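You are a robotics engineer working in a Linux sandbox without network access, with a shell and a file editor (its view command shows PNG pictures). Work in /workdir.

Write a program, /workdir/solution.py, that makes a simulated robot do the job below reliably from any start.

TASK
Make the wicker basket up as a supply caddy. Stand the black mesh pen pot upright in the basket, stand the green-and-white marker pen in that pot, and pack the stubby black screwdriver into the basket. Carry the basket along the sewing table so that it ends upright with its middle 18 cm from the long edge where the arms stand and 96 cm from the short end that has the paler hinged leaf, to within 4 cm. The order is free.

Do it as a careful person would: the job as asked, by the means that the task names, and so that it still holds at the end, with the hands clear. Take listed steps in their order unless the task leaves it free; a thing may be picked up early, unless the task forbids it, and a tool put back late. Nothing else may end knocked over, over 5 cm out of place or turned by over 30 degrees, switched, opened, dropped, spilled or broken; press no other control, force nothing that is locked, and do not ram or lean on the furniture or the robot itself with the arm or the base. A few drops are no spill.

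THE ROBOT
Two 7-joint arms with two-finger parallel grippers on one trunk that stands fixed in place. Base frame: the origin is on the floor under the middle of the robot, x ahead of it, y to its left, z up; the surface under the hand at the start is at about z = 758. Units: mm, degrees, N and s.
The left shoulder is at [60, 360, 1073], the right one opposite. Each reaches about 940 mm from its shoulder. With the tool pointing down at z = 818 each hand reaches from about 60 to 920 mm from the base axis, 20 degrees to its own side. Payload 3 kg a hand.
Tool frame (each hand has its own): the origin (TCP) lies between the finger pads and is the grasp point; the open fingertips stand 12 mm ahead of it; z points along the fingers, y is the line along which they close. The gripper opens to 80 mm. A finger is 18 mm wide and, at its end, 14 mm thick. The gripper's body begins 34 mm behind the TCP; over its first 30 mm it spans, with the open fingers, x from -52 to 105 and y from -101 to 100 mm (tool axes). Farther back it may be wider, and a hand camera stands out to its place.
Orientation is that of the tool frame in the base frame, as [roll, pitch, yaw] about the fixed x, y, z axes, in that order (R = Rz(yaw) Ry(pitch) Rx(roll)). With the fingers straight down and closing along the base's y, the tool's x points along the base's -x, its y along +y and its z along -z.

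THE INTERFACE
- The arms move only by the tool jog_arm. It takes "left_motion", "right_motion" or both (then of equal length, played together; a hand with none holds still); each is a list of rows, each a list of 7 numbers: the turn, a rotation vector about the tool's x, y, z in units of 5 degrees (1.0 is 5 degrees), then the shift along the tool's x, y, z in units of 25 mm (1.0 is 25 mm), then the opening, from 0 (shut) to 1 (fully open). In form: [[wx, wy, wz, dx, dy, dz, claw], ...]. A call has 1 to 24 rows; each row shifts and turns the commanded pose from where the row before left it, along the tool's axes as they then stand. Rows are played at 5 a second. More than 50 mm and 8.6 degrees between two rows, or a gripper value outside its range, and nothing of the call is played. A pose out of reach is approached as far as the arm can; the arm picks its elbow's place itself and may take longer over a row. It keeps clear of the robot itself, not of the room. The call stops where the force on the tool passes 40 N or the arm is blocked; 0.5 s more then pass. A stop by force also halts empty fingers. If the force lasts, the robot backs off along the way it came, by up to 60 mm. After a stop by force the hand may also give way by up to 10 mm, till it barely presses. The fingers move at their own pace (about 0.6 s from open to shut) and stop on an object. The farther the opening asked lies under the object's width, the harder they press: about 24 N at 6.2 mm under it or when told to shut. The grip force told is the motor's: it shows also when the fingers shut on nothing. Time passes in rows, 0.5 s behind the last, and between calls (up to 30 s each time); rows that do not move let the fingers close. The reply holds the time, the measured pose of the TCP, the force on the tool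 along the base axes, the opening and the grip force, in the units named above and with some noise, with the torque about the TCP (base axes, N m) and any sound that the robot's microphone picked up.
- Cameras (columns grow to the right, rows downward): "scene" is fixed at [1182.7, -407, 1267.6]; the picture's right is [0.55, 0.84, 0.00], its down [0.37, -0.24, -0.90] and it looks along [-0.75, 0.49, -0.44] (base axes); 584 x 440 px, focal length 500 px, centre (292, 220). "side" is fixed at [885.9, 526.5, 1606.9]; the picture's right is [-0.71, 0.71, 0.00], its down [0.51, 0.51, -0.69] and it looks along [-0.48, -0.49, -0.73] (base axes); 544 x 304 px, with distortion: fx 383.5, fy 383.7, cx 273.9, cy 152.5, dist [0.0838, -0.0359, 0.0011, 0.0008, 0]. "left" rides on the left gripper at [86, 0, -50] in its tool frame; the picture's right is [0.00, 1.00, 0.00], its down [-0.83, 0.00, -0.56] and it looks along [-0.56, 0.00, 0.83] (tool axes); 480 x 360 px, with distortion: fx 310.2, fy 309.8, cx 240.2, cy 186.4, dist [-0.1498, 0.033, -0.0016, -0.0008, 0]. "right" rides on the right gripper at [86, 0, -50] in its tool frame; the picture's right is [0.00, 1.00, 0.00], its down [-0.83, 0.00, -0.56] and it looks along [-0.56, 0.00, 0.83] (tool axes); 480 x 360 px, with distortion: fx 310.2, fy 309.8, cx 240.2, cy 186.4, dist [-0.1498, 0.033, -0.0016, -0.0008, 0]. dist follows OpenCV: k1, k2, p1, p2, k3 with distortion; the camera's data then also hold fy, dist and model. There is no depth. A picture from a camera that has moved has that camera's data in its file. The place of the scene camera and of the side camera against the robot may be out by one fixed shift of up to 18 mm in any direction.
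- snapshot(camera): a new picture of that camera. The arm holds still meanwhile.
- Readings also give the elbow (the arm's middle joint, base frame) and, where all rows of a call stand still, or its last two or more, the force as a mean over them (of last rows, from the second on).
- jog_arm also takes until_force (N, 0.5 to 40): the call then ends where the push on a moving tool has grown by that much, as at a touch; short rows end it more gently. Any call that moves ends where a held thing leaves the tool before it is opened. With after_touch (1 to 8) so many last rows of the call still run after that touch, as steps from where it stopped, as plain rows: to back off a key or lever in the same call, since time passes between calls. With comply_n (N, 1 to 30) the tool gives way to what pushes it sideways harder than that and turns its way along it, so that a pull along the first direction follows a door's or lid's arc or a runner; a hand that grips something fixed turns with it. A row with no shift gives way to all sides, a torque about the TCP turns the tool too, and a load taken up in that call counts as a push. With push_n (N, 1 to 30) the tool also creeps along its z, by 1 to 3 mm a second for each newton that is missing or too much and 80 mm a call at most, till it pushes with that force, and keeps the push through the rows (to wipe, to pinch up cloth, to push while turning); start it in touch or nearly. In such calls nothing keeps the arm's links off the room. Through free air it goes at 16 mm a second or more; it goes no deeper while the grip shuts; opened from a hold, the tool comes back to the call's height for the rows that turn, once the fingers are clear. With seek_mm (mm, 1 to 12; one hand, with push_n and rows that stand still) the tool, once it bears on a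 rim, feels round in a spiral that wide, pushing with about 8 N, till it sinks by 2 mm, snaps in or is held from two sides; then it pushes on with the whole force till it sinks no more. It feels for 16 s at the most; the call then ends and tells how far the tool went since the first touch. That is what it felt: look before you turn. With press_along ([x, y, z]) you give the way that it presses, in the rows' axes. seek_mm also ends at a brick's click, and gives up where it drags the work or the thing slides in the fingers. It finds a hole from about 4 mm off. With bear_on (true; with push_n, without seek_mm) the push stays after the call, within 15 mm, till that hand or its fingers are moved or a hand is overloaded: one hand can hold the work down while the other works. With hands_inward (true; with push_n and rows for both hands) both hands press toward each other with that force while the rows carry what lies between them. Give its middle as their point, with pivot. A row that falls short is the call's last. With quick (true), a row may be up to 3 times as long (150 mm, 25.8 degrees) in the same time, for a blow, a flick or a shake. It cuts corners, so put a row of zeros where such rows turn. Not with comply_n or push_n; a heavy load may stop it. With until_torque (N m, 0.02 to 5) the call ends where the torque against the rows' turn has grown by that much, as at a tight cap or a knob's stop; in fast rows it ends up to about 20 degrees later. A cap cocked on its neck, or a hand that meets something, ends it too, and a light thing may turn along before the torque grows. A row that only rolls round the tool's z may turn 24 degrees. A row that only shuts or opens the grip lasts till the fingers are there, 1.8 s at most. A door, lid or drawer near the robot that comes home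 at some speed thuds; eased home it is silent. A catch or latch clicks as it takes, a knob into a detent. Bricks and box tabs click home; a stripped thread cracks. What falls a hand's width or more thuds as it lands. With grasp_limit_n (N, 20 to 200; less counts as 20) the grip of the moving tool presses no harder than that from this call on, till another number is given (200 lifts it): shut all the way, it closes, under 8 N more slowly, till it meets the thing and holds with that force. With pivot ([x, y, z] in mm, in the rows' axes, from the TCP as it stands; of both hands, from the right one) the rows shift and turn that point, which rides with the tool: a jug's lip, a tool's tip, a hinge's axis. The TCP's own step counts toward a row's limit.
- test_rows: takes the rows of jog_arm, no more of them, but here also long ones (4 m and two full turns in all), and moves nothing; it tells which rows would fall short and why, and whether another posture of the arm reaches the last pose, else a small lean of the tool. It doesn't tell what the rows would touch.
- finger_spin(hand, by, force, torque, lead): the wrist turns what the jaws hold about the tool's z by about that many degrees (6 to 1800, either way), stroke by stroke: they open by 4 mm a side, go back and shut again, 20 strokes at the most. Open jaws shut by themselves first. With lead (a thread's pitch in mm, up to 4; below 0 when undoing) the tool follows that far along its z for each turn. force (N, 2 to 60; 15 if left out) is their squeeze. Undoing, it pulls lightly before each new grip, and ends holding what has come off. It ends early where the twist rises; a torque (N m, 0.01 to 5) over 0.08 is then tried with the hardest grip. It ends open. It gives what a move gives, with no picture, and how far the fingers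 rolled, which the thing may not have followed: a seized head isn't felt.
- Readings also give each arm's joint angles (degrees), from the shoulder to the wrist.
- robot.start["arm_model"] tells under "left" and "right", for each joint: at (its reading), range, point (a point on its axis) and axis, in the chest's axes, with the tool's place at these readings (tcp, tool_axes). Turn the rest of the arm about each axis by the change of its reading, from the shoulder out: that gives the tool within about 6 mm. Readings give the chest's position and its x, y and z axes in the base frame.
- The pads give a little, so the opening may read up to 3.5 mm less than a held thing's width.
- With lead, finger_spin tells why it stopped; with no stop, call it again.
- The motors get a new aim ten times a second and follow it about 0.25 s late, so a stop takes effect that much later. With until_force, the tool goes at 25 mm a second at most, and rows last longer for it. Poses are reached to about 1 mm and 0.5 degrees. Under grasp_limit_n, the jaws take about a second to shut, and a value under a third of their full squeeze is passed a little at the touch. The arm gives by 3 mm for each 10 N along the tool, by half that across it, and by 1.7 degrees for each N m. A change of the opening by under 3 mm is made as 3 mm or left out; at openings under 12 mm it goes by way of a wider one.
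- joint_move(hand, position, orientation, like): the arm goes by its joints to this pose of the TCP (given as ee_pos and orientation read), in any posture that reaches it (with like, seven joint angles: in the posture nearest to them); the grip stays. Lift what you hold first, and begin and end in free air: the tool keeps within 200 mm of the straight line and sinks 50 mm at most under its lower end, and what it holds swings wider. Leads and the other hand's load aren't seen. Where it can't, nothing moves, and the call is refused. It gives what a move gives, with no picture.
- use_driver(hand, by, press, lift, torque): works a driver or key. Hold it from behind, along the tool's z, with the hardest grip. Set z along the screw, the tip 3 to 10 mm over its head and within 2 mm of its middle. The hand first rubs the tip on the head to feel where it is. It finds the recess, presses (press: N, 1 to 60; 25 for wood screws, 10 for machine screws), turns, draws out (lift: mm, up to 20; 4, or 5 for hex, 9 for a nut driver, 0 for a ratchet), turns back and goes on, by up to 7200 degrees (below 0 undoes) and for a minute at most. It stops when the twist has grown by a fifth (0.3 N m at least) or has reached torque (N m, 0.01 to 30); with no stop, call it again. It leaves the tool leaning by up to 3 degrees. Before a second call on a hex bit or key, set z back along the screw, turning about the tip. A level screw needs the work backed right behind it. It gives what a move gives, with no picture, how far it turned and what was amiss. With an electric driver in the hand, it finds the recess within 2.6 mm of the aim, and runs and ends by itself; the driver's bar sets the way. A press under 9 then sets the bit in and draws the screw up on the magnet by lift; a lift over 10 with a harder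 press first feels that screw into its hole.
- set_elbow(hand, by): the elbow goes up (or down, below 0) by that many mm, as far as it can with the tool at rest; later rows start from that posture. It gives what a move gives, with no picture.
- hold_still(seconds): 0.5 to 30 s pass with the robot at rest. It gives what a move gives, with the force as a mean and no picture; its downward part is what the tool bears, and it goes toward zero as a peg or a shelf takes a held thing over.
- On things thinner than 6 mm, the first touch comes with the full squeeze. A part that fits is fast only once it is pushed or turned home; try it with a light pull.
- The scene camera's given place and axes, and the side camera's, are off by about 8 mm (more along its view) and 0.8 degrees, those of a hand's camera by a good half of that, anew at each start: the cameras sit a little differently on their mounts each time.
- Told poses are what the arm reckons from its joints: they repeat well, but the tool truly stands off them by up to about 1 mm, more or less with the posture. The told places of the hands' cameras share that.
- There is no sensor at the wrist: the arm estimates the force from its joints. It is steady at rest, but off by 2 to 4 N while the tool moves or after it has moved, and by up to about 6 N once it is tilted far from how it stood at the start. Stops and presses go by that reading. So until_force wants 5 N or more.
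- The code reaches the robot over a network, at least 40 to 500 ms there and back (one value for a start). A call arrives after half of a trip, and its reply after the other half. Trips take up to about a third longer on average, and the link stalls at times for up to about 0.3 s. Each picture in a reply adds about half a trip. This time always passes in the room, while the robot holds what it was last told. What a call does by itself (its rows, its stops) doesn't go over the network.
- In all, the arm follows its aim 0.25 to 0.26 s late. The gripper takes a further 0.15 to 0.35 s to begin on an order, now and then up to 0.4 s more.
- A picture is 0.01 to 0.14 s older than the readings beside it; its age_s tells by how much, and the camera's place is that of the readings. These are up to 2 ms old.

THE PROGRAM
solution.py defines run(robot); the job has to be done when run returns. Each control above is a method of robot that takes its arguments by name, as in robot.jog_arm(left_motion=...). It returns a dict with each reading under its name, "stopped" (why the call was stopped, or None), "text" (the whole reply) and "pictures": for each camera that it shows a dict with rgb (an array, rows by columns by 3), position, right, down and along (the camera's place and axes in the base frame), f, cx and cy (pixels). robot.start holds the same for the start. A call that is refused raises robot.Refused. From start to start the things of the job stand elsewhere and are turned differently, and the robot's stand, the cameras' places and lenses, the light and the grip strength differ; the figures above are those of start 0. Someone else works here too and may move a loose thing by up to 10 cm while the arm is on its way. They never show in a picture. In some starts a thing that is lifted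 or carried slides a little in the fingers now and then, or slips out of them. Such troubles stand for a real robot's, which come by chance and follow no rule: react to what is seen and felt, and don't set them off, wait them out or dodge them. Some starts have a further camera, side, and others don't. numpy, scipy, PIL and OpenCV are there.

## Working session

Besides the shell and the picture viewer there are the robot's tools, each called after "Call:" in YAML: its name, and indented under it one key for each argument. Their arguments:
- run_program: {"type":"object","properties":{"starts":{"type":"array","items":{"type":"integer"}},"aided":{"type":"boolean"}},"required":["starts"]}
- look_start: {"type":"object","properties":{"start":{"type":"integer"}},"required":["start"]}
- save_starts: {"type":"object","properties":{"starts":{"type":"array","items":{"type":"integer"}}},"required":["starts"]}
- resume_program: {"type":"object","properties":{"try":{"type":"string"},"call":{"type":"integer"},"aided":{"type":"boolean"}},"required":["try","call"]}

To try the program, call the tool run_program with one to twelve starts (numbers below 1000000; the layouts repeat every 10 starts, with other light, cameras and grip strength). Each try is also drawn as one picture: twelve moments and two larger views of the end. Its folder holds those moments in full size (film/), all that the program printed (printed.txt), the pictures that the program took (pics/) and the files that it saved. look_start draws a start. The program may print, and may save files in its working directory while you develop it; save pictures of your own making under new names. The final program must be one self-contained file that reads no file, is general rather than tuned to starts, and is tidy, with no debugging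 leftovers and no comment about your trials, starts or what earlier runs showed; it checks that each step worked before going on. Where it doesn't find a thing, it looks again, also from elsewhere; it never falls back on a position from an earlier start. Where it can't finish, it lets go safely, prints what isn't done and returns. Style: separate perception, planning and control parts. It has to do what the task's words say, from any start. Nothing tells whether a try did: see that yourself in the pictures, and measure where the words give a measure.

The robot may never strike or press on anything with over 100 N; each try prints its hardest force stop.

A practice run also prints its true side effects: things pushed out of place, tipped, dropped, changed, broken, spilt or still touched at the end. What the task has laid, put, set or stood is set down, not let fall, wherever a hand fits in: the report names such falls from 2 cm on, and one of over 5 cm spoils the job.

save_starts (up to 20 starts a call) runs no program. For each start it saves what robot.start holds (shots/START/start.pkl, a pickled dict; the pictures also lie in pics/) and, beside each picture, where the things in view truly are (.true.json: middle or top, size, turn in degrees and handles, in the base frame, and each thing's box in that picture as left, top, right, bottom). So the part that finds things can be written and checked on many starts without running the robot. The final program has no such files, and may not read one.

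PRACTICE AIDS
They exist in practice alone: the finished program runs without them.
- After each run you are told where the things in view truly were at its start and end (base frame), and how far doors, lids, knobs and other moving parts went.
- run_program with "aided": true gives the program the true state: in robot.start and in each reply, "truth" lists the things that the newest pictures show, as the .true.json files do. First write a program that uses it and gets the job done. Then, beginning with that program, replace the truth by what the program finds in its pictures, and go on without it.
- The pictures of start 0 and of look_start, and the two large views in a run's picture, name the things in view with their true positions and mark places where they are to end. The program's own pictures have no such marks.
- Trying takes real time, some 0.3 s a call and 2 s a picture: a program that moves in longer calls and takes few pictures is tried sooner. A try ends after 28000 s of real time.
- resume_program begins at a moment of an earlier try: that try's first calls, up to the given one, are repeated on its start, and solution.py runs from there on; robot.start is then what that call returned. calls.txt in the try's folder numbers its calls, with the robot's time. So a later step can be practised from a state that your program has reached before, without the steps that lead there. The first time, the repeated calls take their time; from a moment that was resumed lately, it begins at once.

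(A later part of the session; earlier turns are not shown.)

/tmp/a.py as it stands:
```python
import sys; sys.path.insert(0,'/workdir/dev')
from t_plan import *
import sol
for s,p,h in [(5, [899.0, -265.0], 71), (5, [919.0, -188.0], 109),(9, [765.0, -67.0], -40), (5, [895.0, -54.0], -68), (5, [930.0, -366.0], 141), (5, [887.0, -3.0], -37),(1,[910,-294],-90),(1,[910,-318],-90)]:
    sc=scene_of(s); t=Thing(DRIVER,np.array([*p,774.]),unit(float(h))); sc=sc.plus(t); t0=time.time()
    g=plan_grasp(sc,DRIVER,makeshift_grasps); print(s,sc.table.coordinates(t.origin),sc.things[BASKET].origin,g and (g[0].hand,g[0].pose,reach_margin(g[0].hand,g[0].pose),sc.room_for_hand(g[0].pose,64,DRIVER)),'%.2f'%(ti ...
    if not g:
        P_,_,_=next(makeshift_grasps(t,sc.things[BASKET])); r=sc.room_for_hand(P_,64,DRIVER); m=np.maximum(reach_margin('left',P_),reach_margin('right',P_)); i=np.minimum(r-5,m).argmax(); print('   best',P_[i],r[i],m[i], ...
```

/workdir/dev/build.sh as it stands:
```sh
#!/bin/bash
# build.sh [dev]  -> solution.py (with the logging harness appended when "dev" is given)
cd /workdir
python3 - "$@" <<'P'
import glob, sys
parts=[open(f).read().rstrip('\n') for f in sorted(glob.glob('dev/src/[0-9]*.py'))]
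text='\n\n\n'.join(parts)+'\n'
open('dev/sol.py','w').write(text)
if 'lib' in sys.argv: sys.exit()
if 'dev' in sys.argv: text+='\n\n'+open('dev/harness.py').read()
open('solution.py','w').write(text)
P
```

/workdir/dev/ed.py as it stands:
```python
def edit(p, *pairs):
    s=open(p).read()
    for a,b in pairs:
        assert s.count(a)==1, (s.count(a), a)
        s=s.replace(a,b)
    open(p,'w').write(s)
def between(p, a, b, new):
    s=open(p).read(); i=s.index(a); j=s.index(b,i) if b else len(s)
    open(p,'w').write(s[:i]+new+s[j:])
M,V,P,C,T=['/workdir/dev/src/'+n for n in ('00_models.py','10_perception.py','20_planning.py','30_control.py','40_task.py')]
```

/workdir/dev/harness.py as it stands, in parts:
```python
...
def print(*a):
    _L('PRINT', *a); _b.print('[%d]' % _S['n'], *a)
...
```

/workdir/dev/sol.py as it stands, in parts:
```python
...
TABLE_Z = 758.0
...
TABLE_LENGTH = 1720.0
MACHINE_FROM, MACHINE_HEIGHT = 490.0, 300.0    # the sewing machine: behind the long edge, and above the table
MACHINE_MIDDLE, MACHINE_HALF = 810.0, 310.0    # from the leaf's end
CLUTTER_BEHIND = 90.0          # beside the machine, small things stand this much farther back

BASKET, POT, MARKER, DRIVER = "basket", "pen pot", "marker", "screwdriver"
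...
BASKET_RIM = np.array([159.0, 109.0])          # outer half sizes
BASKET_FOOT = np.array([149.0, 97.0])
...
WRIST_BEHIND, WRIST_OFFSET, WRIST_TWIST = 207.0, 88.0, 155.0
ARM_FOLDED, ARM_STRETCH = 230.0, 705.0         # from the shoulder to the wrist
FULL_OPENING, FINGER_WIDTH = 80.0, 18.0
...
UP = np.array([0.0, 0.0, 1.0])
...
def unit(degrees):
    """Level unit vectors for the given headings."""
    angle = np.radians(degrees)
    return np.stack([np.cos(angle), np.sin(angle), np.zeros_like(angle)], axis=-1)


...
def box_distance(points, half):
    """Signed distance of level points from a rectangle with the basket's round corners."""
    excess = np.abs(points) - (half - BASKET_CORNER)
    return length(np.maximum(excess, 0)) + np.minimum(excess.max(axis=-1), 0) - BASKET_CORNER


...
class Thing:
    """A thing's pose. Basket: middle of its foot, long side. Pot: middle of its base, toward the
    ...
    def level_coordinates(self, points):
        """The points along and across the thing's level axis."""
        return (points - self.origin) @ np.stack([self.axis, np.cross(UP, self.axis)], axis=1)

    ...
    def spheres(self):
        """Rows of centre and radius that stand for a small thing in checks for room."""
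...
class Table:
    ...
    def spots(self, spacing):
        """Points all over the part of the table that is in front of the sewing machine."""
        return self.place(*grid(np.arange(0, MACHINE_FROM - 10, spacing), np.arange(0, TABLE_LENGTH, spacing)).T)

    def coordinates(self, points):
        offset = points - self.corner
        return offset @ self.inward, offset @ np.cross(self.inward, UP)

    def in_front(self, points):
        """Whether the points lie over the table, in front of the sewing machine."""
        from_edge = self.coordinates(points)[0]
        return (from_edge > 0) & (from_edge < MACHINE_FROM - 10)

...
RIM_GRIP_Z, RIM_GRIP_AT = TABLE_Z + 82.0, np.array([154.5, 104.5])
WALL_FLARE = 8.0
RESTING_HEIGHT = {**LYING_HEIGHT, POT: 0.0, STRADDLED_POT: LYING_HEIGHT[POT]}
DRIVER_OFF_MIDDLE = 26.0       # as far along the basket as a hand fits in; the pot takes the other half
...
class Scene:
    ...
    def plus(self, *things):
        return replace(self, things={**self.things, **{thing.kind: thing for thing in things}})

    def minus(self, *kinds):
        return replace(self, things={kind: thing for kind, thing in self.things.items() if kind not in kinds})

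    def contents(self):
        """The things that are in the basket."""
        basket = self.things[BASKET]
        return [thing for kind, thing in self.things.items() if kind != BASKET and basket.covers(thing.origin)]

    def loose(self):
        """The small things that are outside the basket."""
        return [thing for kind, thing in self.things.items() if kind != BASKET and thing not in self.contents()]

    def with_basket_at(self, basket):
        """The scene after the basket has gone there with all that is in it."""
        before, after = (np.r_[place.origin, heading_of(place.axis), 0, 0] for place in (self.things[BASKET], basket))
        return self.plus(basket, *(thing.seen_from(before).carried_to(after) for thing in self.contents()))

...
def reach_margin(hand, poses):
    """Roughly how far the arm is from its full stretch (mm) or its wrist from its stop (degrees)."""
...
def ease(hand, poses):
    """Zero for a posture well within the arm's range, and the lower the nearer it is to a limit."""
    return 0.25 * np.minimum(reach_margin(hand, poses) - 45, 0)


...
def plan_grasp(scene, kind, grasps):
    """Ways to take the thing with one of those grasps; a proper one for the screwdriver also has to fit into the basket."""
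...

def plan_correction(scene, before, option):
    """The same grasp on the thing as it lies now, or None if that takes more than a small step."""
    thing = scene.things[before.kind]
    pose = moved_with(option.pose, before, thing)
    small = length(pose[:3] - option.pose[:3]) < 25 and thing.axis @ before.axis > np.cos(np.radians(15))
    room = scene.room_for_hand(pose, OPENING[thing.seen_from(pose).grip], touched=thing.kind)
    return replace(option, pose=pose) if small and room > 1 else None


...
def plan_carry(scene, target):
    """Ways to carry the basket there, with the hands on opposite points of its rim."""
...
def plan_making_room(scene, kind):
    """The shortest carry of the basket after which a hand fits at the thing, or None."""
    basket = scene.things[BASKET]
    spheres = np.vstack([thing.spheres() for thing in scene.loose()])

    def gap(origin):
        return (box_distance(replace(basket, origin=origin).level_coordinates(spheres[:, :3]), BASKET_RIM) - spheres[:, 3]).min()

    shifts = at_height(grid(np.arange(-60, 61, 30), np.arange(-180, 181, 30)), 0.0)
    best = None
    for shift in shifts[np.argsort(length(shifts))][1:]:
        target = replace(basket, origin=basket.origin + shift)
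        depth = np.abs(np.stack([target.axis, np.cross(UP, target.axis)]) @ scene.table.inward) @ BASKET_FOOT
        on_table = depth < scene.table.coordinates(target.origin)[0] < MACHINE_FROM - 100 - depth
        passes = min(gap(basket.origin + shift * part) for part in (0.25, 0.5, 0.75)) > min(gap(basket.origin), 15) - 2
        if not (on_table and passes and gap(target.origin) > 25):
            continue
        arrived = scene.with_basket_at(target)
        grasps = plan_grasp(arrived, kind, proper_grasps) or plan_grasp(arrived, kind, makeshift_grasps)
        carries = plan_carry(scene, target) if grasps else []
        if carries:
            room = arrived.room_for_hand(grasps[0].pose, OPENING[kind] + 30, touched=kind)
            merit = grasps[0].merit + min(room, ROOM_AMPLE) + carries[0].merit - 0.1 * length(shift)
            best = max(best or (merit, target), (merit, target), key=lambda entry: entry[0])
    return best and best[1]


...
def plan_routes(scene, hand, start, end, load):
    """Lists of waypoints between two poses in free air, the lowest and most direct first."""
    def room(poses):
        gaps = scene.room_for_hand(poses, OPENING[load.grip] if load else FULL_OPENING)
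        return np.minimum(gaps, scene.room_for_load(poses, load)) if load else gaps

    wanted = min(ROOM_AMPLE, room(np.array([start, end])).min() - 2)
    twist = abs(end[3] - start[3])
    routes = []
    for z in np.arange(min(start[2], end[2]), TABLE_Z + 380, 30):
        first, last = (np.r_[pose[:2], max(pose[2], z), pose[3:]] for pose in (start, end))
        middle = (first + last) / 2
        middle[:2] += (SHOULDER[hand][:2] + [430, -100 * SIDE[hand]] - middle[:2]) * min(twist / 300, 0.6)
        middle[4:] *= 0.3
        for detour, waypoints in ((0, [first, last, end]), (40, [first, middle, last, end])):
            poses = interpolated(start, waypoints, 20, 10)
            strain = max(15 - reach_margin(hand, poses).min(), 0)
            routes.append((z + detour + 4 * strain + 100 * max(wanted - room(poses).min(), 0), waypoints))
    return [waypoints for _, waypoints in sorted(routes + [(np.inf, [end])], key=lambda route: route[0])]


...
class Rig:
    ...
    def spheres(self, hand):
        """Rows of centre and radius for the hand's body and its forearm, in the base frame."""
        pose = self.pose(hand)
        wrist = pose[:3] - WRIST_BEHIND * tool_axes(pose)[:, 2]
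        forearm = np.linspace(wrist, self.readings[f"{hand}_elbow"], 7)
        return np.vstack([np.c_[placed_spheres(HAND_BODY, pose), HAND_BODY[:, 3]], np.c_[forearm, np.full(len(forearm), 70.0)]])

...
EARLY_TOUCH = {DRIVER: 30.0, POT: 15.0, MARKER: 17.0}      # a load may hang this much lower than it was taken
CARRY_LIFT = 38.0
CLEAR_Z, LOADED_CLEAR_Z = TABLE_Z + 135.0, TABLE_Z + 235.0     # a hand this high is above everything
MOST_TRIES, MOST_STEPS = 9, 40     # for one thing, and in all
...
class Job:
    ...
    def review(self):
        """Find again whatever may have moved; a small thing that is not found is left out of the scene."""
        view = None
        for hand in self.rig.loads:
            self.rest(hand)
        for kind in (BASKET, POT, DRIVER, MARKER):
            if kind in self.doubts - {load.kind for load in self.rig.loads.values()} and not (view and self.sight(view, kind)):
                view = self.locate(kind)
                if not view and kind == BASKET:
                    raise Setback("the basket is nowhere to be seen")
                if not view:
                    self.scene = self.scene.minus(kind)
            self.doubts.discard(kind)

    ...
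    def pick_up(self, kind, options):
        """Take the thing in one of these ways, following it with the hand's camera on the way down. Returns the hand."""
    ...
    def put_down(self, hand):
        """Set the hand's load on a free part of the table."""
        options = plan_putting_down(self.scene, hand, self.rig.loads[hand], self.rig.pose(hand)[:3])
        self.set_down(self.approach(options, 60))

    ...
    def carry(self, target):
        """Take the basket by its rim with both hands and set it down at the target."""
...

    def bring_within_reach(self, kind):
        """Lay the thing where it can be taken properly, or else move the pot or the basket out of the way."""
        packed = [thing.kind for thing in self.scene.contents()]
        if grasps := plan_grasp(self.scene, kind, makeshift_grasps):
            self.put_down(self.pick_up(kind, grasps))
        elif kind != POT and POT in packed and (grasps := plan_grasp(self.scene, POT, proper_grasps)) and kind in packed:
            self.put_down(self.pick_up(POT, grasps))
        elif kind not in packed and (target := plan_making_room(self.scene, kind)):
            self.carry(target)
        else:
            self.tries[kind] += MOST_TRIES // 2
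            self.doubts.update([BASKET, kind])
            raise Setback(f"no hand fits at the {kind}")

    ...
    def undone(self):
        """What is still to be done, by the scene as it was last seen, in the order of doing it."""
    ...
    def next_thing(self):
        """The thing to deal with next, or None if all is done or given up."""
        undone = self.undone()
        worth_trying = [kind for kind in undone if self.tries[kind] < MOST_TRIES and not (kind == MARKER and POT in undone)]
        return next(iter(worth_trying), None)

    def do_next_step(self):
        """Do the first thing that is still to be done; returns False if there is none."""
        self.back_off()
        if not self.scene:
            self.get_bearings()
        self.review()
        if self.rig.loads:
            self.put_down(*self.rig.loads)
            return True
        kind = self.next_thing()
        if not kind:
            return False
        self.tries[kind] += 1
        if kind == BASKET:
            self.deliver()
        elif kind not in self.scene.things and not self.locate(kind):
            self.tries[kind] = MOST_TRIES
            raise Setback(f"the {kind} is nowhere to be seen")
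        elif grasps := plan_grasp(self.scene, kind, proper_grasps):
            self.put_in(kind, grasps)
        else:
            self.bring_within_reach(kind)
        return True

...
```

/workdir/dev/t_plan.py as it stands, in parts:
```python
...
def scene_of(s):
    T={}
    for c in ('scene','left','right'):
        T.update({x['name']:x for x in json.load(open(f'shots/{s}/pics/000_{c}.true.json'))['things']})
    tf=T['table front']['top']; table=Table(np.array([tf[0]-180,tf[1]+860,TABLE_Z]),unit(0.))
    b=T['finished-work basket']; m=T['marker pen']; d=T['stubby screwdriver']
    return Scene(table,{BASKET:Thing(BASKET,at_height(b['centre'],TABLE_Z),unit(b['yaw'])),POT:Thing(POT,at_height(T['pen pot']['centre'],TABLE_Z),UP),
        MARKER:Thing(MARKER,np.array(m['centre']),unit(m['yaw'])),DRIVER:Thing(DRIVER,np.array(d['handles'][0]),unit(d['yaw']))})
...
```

View /workdir/dev/m.png

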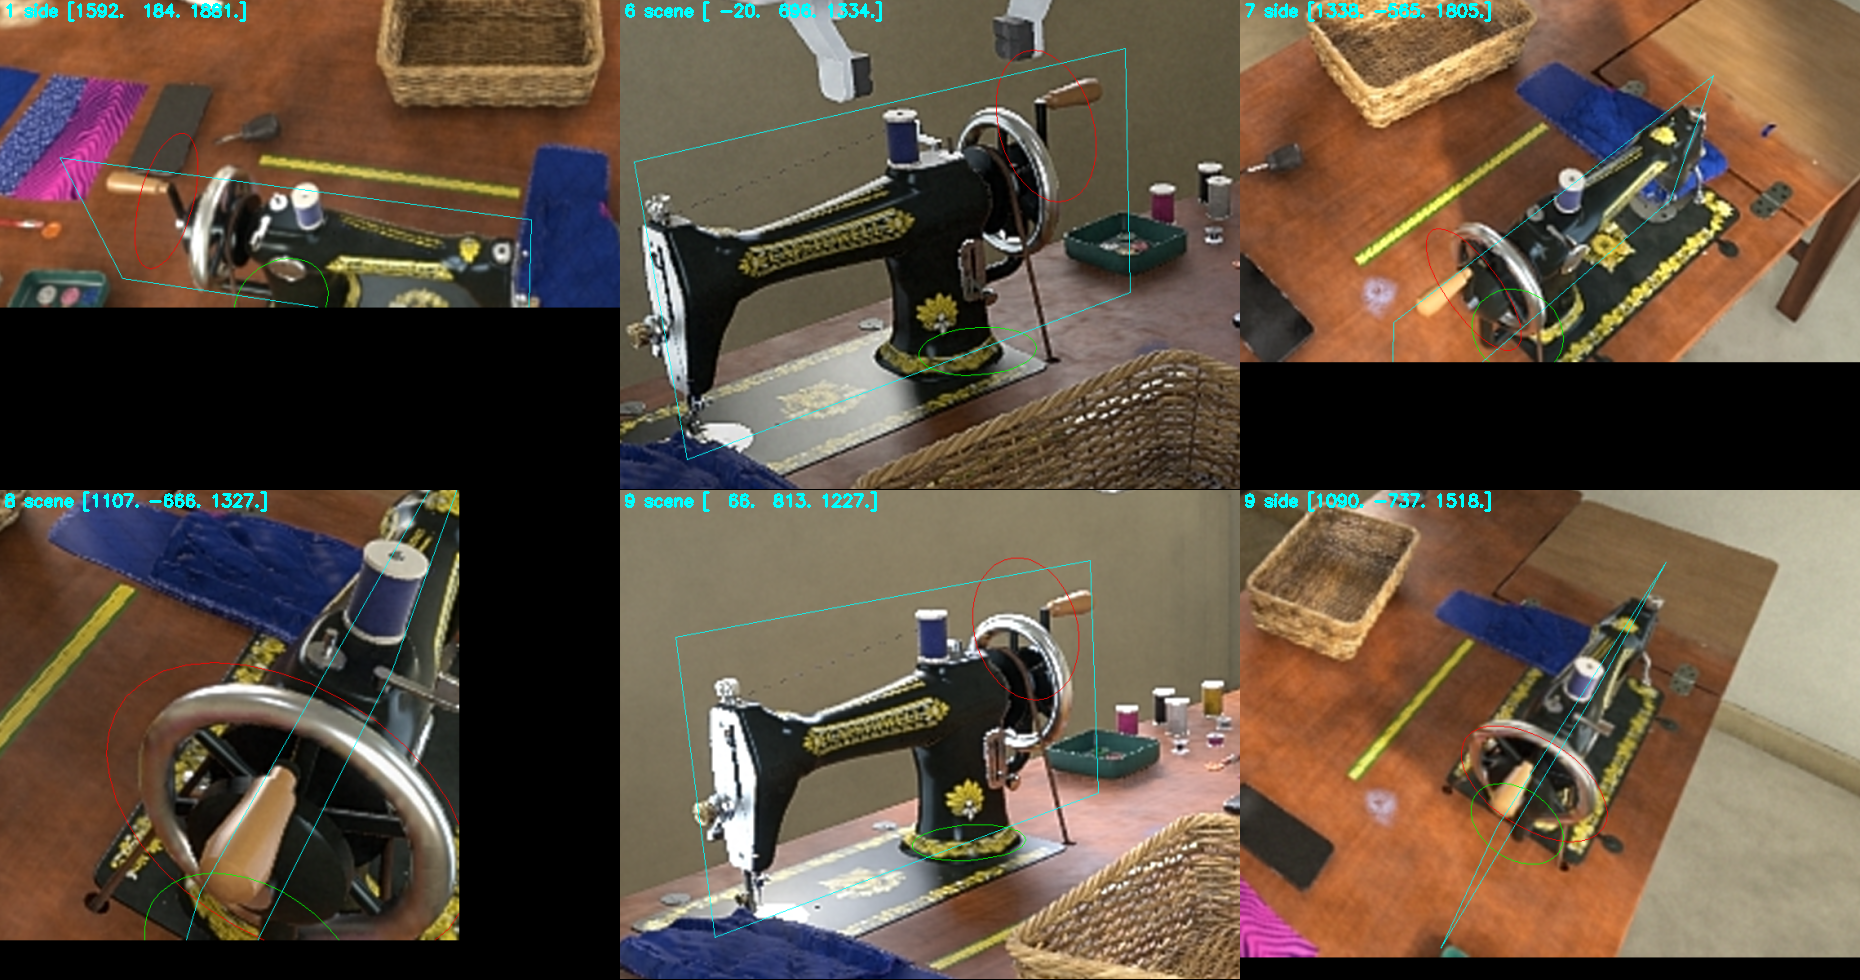

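```bash
cd /workdir/dev; python3 - <<'E'
from ed import *
edit(M,('490.0, 300.0','505.0, 260.0'),('810.0, 310.0','765.0, 205.0'),('CLUTTER_BEHIND = 90.0 ','CLUTTER_BEHIND = 65.0 '),
('np.arange(0, MACHINE_FROM - 10, spacing)','np.arange(0, MACHINE_FROM - 25, spacing)'),('(from_edge < MACHINE_FROM - 10)','(from_edge < MACHINE_FROM - 25)'),
('ARM_FOLDED, ARM_STRETCH = 230.0, 705.0','ARM_FOLDED, ARM_STRETCH = 230.0, 712.0'))
edit(P,('reach_margin(hand, poses) - 45, 0)','reach_margin(hand, poses) - 50, 0)'),('MACHINE_FROM - 100 - depth','MACHINE_FROM - 115 - depth'),('max(15 - reach_margin','max(20 - reach_margin'))
E
./build.sh lib; cd ..; python3 /tmp/a.py; python3 - <<'E'
import sys; sys.path.insert(0,'/workdir/dev')
from t_plan import *
sc=scene_of(9); t=Thing(DRIVER,np.array([765,-67,774.]),unit(-40.)); sc=sc.plus(t); b=sc.things[BASKET]
for sh in ([-30,0],[-30,60],[0,120],[0,180],[-30,180],[0,240]):
    tg=replace(b,origin=b.origin+[*sh,0]); ar=sc.with_basket_at(tg); sp=np.vstack([x.spheres() for x in sc.loose()])
    print(sh,len(plan_grasp(ar,DRIVER,makeshift_grasps)),len(plan_carry(sc,tg)),(box_distance(tg.level_coordinates(sp[:,:3]),BASKET_RIM)-sp[:,3]).min(), np.abs(np.stack([b.axis,np.cross(UP,b.axis)])@sc.table.inward)@BASKET_FOOT, sc.table.coordinates(tg.origin)[0])
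E
```

```text
5 (np.float64(419.0), np.float64(1015.0)) [647. 167. 758.] ('right', array([ 900., -262.,  783.,   71.,   40.,  -12.]), np.float64(1.848531737000684), np.float64(25.256808695946233)) 0.22
5 (np.float64(439.0), np.float64(938.0)) [647. 167. 758.] ('right', array([ 918., -185.,  783.,  328.,   40.,   12.]), np.float64(6.319057493276091), np.float64(22.81234070444316)) 0.19
9 (np.float64(285.0), np.float64(767.0)) [623.  16. 758.] [] 0.19
   best [767. -69. 783. 179.  15. -12.] 0.8725805137712399 -3.8597312405649973 False
5 (np.float64(415.0), np.float64(804.0)) [647. 167. 758.] [] 0.21
   best [896. -57. 783. 331.  40.  12.] 25.256808695946233 -10.39555379081537 False
5 (np.float64(450.0), np.float64(1116.0)) [647. 167. 758.] ('right', array([ 928., -364.,  775.,  347.,   28.,    0.]), np.float64(0.1966776851351142), np.float64(19.66581963618767)) 0.21
5 (np.float64(407.0), np.float64(753.0)) [647. 167. 758.] [] 0.21
   best [889.  -5. 783. 362.  40.  12.] 25.256808695946233 -13.592947759098365 False
1 (np.float64(430.0), np.float64(994.0)) [639.   8. 758.] ('right', array([ 910., -297.,  783.,  309.,   40.,   12.]), np.float64(20.326122540357687), np.float64(18.853734755678147)) 0.22
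1 (np.float64(430.0), np.float64(1018.0)) [639.   8. 758.] ('right', array([ 910., -321.,  783.,  309.,   40.,   12.]), np.float64(23.17932504868645), np.float64(18.853734755678147)) 0.23
[-30, 0] 0 7 23.856126981495834 123.64837710552858 113.0
[-30, 60] 17 7 25.570089593390918 123.64837710552858 113.0
[0, 120] 46 4 48.657554766256936 123.64837710552858 143.0
[0, 180] 172 4 38.33068065206595 123.64837710552858 143.0
[-30, 180] 185 2 32.606410790769615 123.64837710552858 113.0
[0, 240] 185 0 -20.566950354793875 123.64837710552858 143.0
```

```bash
cd /workdir/dev; python3 - <<'E'
from ed import *
edit(P,('''    spheres = np.vstack([thing.spheres() for thing in scene.loose()])

    def gap(origin):
        return (box_distance(replace(basket, origin=origin).level_coordinates(spheres[:, :3]), BASKET_RIM) - spheres[:, 3]).min()
''','''    loose = np.vstack([thing.spheres() for thing in scene.loose()])

    def gap(shift, lift):
        spheres = loose[loose[:, 2] + loose[:, 3] > TABLE_Z + lift]
        return (box_distance(basket.level_coordinates(spheres[:, :3] - shift), BASKET_RIM) - spheres[:, 3]).min(initial=np.inf)
'''),
('''        passes = min(gap(basket.origin + shift * part) for part in (0.25, 0.5, 0.75)) > min(gap(basket.origin), 15) - 2
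        if not (on_table and passes and gap(target.origin) > 25):
''','''        gaps = [gap(shift * part, CARRY_LIFT) for part in np.linspace(0, 1, 5)]
        if not (on_table and min(gaps) > min(gaps[0], 15) - 2 and gap(shift, 0) > 20):
'''),
('np.arange(-180, 181, 30)), 0.0)','np.arange(-240, 241, 40)), 0.0)'),
('WALL_FLARE = 8.0\n','WALL_FLARE, CARRY_LIFT = 8.0, 38.0\n'))
edit(T,('CARRY_LIFT = 38.0\n',''))
E
./build.sh lib; cd ..; python3 /tmp/a.py | sed -n 3,4p; python3 dev/t_views.py m green,white 018_start36:$(grep -a 'marker score' runs/018_start36/log.txt | awk '$1>118 && $1<135' | grep -o ' v[0-9]*' | tr -d ' v' | sort -un | head -2 | paste -sd,)  018_start37:$(grep -a -A400 'CHAOS drop marker' runs/018_start37/log.txt| grep 'marker score' | grep -o ' v[0-9]*' | tr -d ' v' | sort -un | head -2 | paste -sd,)
```

```text
9 (np.float64(285.0), np.float64(767.0)) [623.  16. 758.] [] 0.20
   best [767. -69. 783. 179.  15. -12.] 0.8725805137712399 -3.8597312405649973 True
_start36 27 look_at 0.98 [-1.1 -0.4  1. ] along 1.2 hd -0
_start37 18 look_at 0.97 [ 0.8  0.6 -1. ] along 0.5 hd 3
```

View /workdir/dev/m.png

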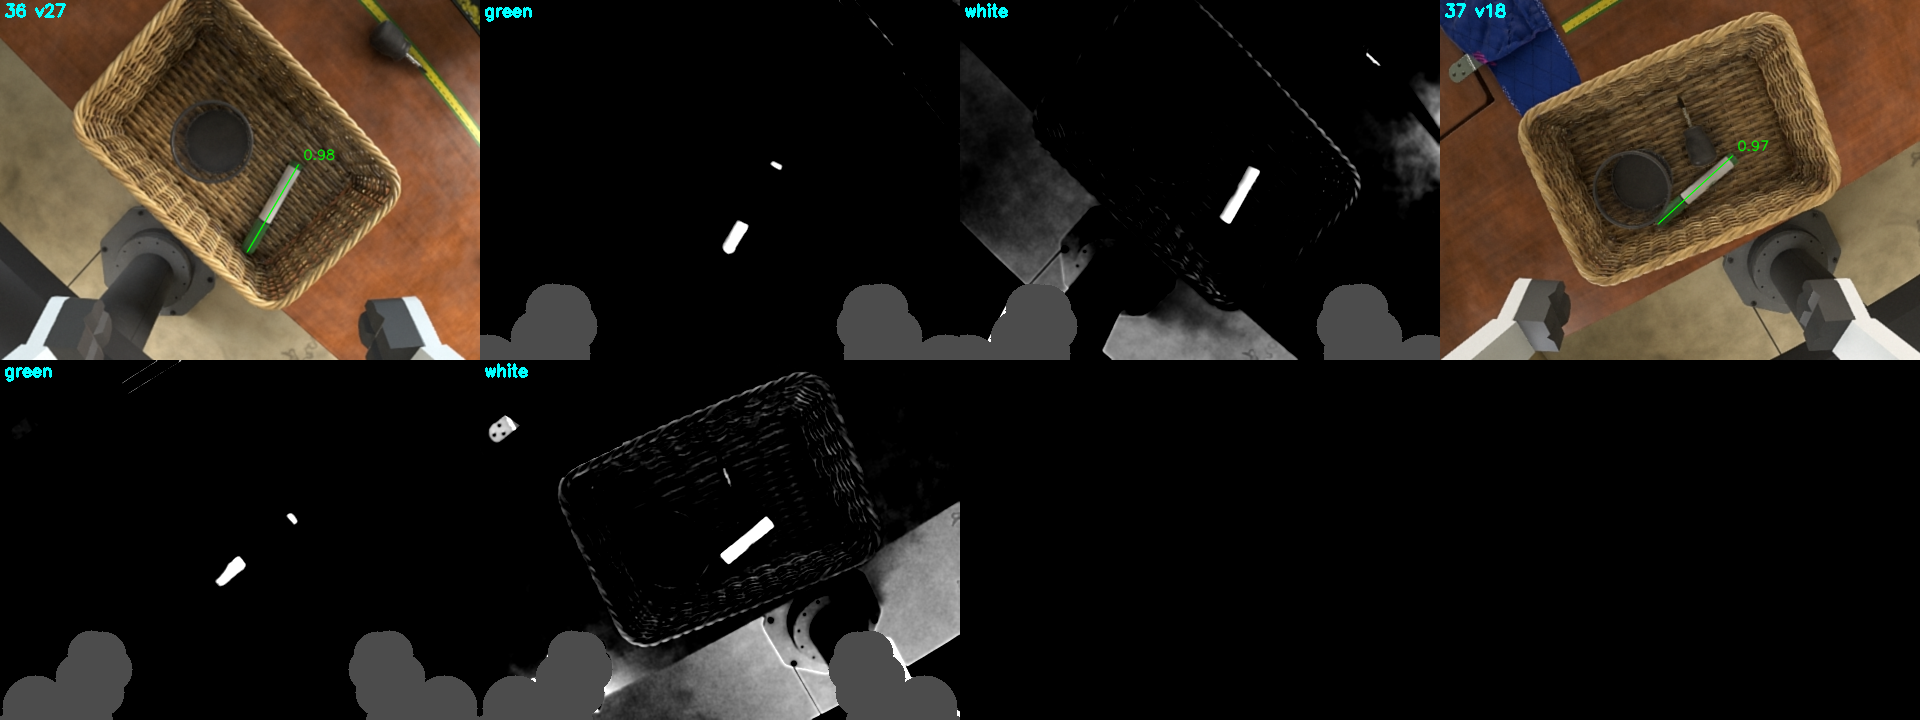

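```bash
cd /workdir/dev; python3 - <<'E'
from ed import *
edit(P,('''def plan_correction(''','''def plan_any_grasp(scene, kind):
    return plan_grasp(scene, kind, proper_grasps) or plan_grasp(scene, kind, makeshift_grasps)


def plan_unpacking(scene, kind):
    """Which other thing to take out of the basket, and how, so that a hand fits in for this one; or None."""
    others = [thing.kind for thing in scene.contents() if thing.kind != kind]
    for group in [*([other] for other in others), others]:
        if plan_any_grasp(scene.minus(*group), kind):
            for other in group:
                if grasps := plan_any_grasp(scene, other):
                    return other, grasps
    return None


def plan_correction('''),
('plan_grasp(arrived, kind, proper_grasps) or plan_grasp(arrived, kind, makeshift_grasps)\n        carries','plan_any_grasp(arrived, kind)\n        carries'))
between(T,'    def bring_within_reach(','        else:\n            self.tries[kind] +=','''    def bring_within_reach(self, kind):
        """Lay the thing where it can be taken properly, or else move what is in the way."""
        packed = [thing.kind for thing in self.scene.contents()]
        if kind == DRIVER and POT in packed and (grasps := plan_any_grasp(self.scene, POT)):
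            self.put_down(self.pick_up(POT, grasps))
        elif grasps := plan_grasp(self.scene, kind, makeshift_grasps):
            self.put_down(self.pick_up(kind, grasps))
        elif kind in packed and (unpacking := plan_unpacking(self.scene, kind)):
            self.put_down(self.pick_up(*unpacking))
        elif kind not in packed and (target := plan_making_room(self.scene, kind)):
            self.carry(target)
''')
edit(T,('''        worth_trying = [kind for kind in undone if self.tries[kind] < MOST_TRIES and not (kind == MARKER and POT in undone)]
        return next(iter(worth_trying), None)
''','''        if any(thing.kind == MARKER and not thing.upright for thing in self.scene.contents()):
            undone.insert(0, MARKER)   # the other things may have to stay out till it has been fetched
        elif POT in undone and MARKER in undone:
            undone.remove(MARKER)
        return next((kind for kind in undone if self.tries[kind] < MOST_TRIES), None)
'''),
('''        elif grasps := plan_grasp(self.scene, kind, proper_grasps):
''','''        elif not (kind == MARKER and POT in self.undone()) and (grasps := plan_grasp(self.scene, kind, proper_grasps)):
'''),
('''        self.scene = self.scene.minus(kind)
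        width =''','''        riding = [MARKER] if kind == POT and MARKER in self.scene.things and self.scene.things[MARKER].upright else []
        self.scene = self.scene.minus(kind, *riding)
        self.doubts.update(riding)
        width ='''))
E
./build.sh dev
```

```text
(no output)
```

Call:
run_program:
  starts: [31,32,36,30,34]
  aided: true

```text
start 31: the program ran to its end; ended at 225 s after 117 calls; force stops 0; side effects: none; picture: runs/019_start31/film.png
truly, at the start (base frame, mm): pen pot middle [546.0, 476.0, 807.0], turned 116.0 degrees; basket top [639.0, 8.0, 766.0], turned -81.0 degrees; marker pen middle [589.0, -487.0, 767.0], turned -105.0 degrees; stubby screwdriver middle [834.0, -305.0, 774.0], turned -66.0 degrees; finished-work basket middle [639.0, 8.0, 808.0], turned -81.0 degrees; table front top [660.0, -160.0, 758.0], turned -90.0 degrees
truly, at the end (base frame, mm): pen pot middle [658.0, -260.0, 815.0], turned 106.0 degrees; basket top [656.0, -260.0, 766.0], turned -90.0 degrees; marker pen middle [664.0, -244.0, 836.0], turned -117.0 degrees; stubby screwdriver middle [629.0, -145.0, 782.0], turned 18.0 degrees; finished-work basket middle [656.0, -260.0, 808.0], turned -90.0 degrees; table front top [660.0, -160.0, 758.0], turned -90.0 degrees
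truly, parts that move: winder spindle turns from 0 (shut) to 360 (open) degrees: 0 at the start, 0 to 0 on the way, 0 at the end; foot pressure screw turns from -180 (shut) to 180 (open) degrees: 0 at the start, 0 to 0 on the way, 0 at the end; hand crank turns from 0 (shut) to 360 (open) degrees: -0 at the start, -0 to -0 on the way, -0 at the end; hand wheel turns from 0 (shut) to 360 (open) degrees: -0 at the start, -0 to -0 on the way, -0 at the end; bobbin winder lever turns from 0 (shut) to 50 (open) degrees: 0 at the start, 0 to 0 on the way, 0 at the end; needle bar slides from -3 (shut) to 29 (open) mm: 7.7 at the start, 7.7 to 7.7 on the way, 7.7 at the end; left table drawer slides from 0 (shut) to 240 (open) mm: 0 at the start, 0 to 0 on the way, 0 at the end; presser foot slides from 0 (shut) to 10 (open) mm: 1 at the start, 1 to 1 on the way, 1 at the end
[21] Setback: the screwdriver has left the right hand.
[61] Setback: the marker has left the right hand.
[117] Done: the caddy is made up and stands at its place.

start 32: the program ran to its end; ended at 251 s after 126 calls; force stops 0; side effects: none; picture: runs/019_start32/film.png
truly, at the start (base frame, mm): pen pot middle [536.0, 446.0, 807.0], turned 126.0 degrees; basket top [644.0, 21.0, 766.0], turned 3.0 degrees; marker pen middle [535.0, -372.0, 767.0], turned -114.0 degrees; stubby screwdriver middle [606.0, -485.0, 774.0], turned -159.0 degrees; finished-work basket middle [644.0, 21.0, 808.0], turned 3.0 degrees; table front top [610.0, -110.0, 758.0], turned -90.0 degrees; mobile phone middle [785.0, -365.0, 762.0], turned -86.0 degrees; hand crank middle [1000.0, -248.0, 956.0], turned to -0.0 degrees (shut 0.0, open 360.0); winder spindle middle [988.0, -108.0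, 950.0], turned to 0.0 degrees (shut 0.0, open 360.0); hand wheel middle [1000.0, -169.0, 903.0], turned to -0.0 degrees (shut 0.0, open 360.0); navy thread spool middle [1000.0, -68.0, 968.0], turned -90.0 degrees; stitch length lever middle [948.0, -106.0, 829.0], turned to 22.0 degrees (shut 30.0, open -28.0)
truly, at the end (base frame, mm): pen pot middle [670.0, -206.0, 815.0], turned 92.0 degrees; basket top [613.0, -210.0, 766.0], turned 0.0 degrees; marker pen middle [684.0, -194.0, 836.0], turned -151.0 degrees; stubby screwdriver middle [584.0, -226.0, 782.0], turned -97.0 degrees; finished-work basket middle [613.0, -210.0, 808.0], turned 0.0 degrees; table front top [610.0, -110.0, 758.0], turned -90.0 degrees
truly, parts that move: hand crank turns from 0 (shut) to 360 (open) degrees: -0 at the start, -0 to -0 on the way, -0 at the end; winder spindle turns from 0 (shut) to 360 (open) degrees: 0 at the start, 0 to 0 on the way, 0 at the end; hand wheel turns from 0 (shut) to 360 (open) degrees: -0 at the start, -0 to -0 on the way, -0 at the end; stitch length lever turns from 30 (shut) to -28 (open) degrees: 22 at the start, 22 to 22 on the way, 22 at the end; foot pressure screw turns from -180 (shut) to 180 (open) degrees: 0 at the start, 0 to 0 on the way, 0 at the end; middle table drawer slides from 0 (shut) to 240 (open) mm: 0 at the start, 0 to 0 on the way, 0 at the end; needle bar slides from -3 (shut) to 29 (open) mm: 7.7 at the start, 7.7 to 7.7 on the way, 7.7 at the end; presser foot slides from 0 (shut) to 10 (open) mm: 1 at the start, 1 to 1 on the way, 1 at the end
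[15] Setback: the screwdriver is not where it was.
[126] Done: the caddy is made up and stands at its place.

start 36: the program ran to its end; ended at 241 s after 120 calls; force stops 0; side effects: none; picture: runs/019_start36/film.png
truly, at the start (base frame, mm): pen pot middle [540.0, 419.0, 807.0], turned -180.0 degrees; basket top [610.0, 100.0, 766.0], turned -90.0 degrees; marker pen middle [509.0, -167.0, 767.0], turned 36.0 degrees; stubby screwdriver middle [627.0, -431.0, 774.0], turned 105.0 degrees; finished-work basket middle [610.0, 100.0, 808.0], turned -90.0 degrees; table front top [610.0, -60.0, 758.0], turned -90.0 degrees; mobile phone middle [785.0, -315.0, 762.0], turned -86.0 degrees
truly, at the end (base frame, mm): pen pot middle [601.0, -109.0, 815.0], turned -178.0 degrees; basket top [601.0, -161.0, 766.0], turned -90.0 degrees; marker pen middle [595.0, -119.0, 834.0], turned 45.0 degrees; stubby screwdriver middle [578.0, -190.0, 782.0], turned 179.0 degrees; finished-work basket middle [601.0, -161.0, 808.0], turned -90.0 degrees; table front top [610.0, -60.0, 758.0], turned -90.0 degrees
truly, parts that move: foot pressure screw turns from -180 (shut) to 180 (open) degrees: 0 at the start, 0 to 0 on the way, 0 at the end; thread take-up lever slides from -35 (shut) to 12 (open) mm: -0 at the start, -0 to -0 on the way, -0 at the end; winder spindle turns from 0 (shut) to 360 (open) degrees: 0 at the start, 0 to 0 on the way, 0 at the end; bobbin winder lever turns from 0 (shut) to 50 (open) degrees: 0 at the start, 0 to 0 on the way, 0 at the end; stitch length lever turns from 30 (shut) to -28 (open) degrees: 22 at the start, 22 to 22 on the way, 22 at the end; hand crank turns from 0 (shut) to 360 (open) degrees: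 -0 at the start, -0 to -0 on the way, -0 at the end; hand wheel turns from 0 (shut) to 360 (open) degrees: -0 at the start, -0 to -0 on the way, -0 at the end; needle bar slides from -3 (shut) to 29 (open) mm: 7.7 at the start, 7.7 to 7.7 on the way, 7.7 at the end
[14] Setback: the screwdriver has been moved.
[120] Done: the caddy is made up and stands at its place.

start 30: the program ran to its end; ended at 247 s after 124 calls; force stops 0; side effects: none; picture: runs/019_start30/film.png
truly, at the start (base frame, mm): pen pot middle [518.0, 365.0, 807.0], turned 29.0 degrees; basket top [660.0, 100.0, 766.0], turned -90.0 degrees; marker pen middle [718.0, -133.0, 767.0], turned 12.0 degrees; stubby screwdriver middle [683.0, -239.0, 774.0], turned -87.0 degrees; finished-work basket middle [660.0, 100.0, 808.0], turned -90.0 degrees; table front top [660.0, -60.0, 758.0], turned -90.0 degrees; mobile phone middle [835.0, -315.0, 762.0], turned -86.0 degrees
truly, at the end (base frame, mm): pen pot middle [651.0, -179.0, 815.0], turned 29.0 degrees; basket top [652.0, -160.0, 766.0], turned -90.0 degrees; marker pen middle [662.0, -168.0, 836.0], turned 53.0 degrees; stubby screwdriver middle [669.0, -107.0, 780.0], turned -30.0 degrees; finished-work basket middle [652.0, -160.0, 808.0], turned -90.0 degrees; table front top [660.0, -60.0, 758.0], turned -90.0 degrees
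truly, parts that move: foot pressure screw turns from -180 (shut) to 180 (open) degrees: 0 at the start, 0 to 0 on the way, 0 at the end; winder spindle turns from 0 (shut) to 360 (open) degrees: 0 at the start, 0 to 0 on the way, 0 at the end; stitch length lever turns from 30 (shut) to -28 (open) degrees: 22 at the start, 22 to 22 on the way, 22 at the end; needle bar slides from -3 (shut) to 29 (open) mm: 7.7 at the start, 7.7 to 7.7 on the way, 7.7 at the end; hand crank turns from 0 (shut) to 360 (open) degrees: -0 at the start, -0 to -0 on the way, -0 at the end; hand wheel turns from 0 (shut) to 360 (open) degrees: -0 at the start, -0 to -0 on the way, -0 at the end; bobbin winder lever turns from 0 (shut) to 50 (open) degrees: 0 at the start, 0 to 0 on the way, 0 at the end; presser foot slides from 0 (shut) to 10 (open) mm: 1 at the start, 1 to 1 on the way, 1 at the end
[20] Setback: a move was stopped: stopped in row 15 (right hand): the held thing left the tool; the commanded pose is now the measured one.
[21] Setback: the screwdriver has left the right hand.
[124] Done: the caddy is made up and stands at its place.

start 34: the program ran to its end; ended at 300 s after 164 calls; force stops 0; side effects: none; picture: runs/019_start34/film.png
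truly, at the start (base frame, mm): pen pot middle [693.0, 449.0, 807.0], turned -60.0 degrees; basket top [660.0, 50.0, 766.0], turned -90.0 degrees; marker pen middle [658.0, -384.0, 767.0], turned -142.0 degrees; stubby screwdriver middle [766.0, -176.0, 774.0], turned 19.0 degrees; finished-work basket middle [660.0, 50.0, 808.0], turned -90.0 degrees; table front top [660.0, -110.0, 758.0], turned -90.0 degrees
truly, at the end (base frame, mm): pen pot middle [647.0, -145.0, 815.0], turned -31.0 degrees; basket top [651.0, -205.0, 766.0], turned -89.0 degrees; marker pen middle [640.0, -132.0, 835.0], turned -73.0 degrees; stubby screwdriver middle [627.0, -230.0, 775.0], turned -174.0 degrees; finished-work basket middle [651.0, -205.0, 808.0], turned -89.0 degrees; table front top [660.0, -110.0, 758.0], turned -90.0 degrees
truly, parts that move: hand wheel turns from 0 (shut) to 360 (open) degrees: -0 at the start, -0 to -0 on the way, -0 at the end; winder spindle turns from 0 (shut) to 360 (open) degrees: 0 at the start, 0 to 0 on the way, 0 at the end; hand crank turns from 0 (shut) to 360 (open) degrees: -0 at the start, -0 to -0 on the way, -0 at the end; bobbin winder lever turns from 0 (shut) to 50 (open) degrees: 0 at the start, 0 to 0 on the way, 0 at the end; stitch length lever turns from 30 (shut) to -28 (open) degrees: 22 at the start, 22 to 22 on the way, 22 at the end; needle bar slides from -3 (shut) to 29 (open) mm: 7.7 at the start, 7.7 to 7.7 on the way, 7.7 at the end; foot pressure screw turns from -180 (shut) to 180 (open) degrees: 0 at the start, 0 to 0 on the way, 0 at the end; presser foot slides from 0 (shut) to 10 (open) mm: 1 at the start, 1 to 1 on the way, 1 at the end
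[14] Setback: the right hand has missed the screwdriver.
[29] Setback: a move was stopped: stopped in row 6 (right hand): the arm was blocked (forearm on something outside); the commanded pose is now the measured one.
[164] Done: the caddy is made up and stands at its place.
```

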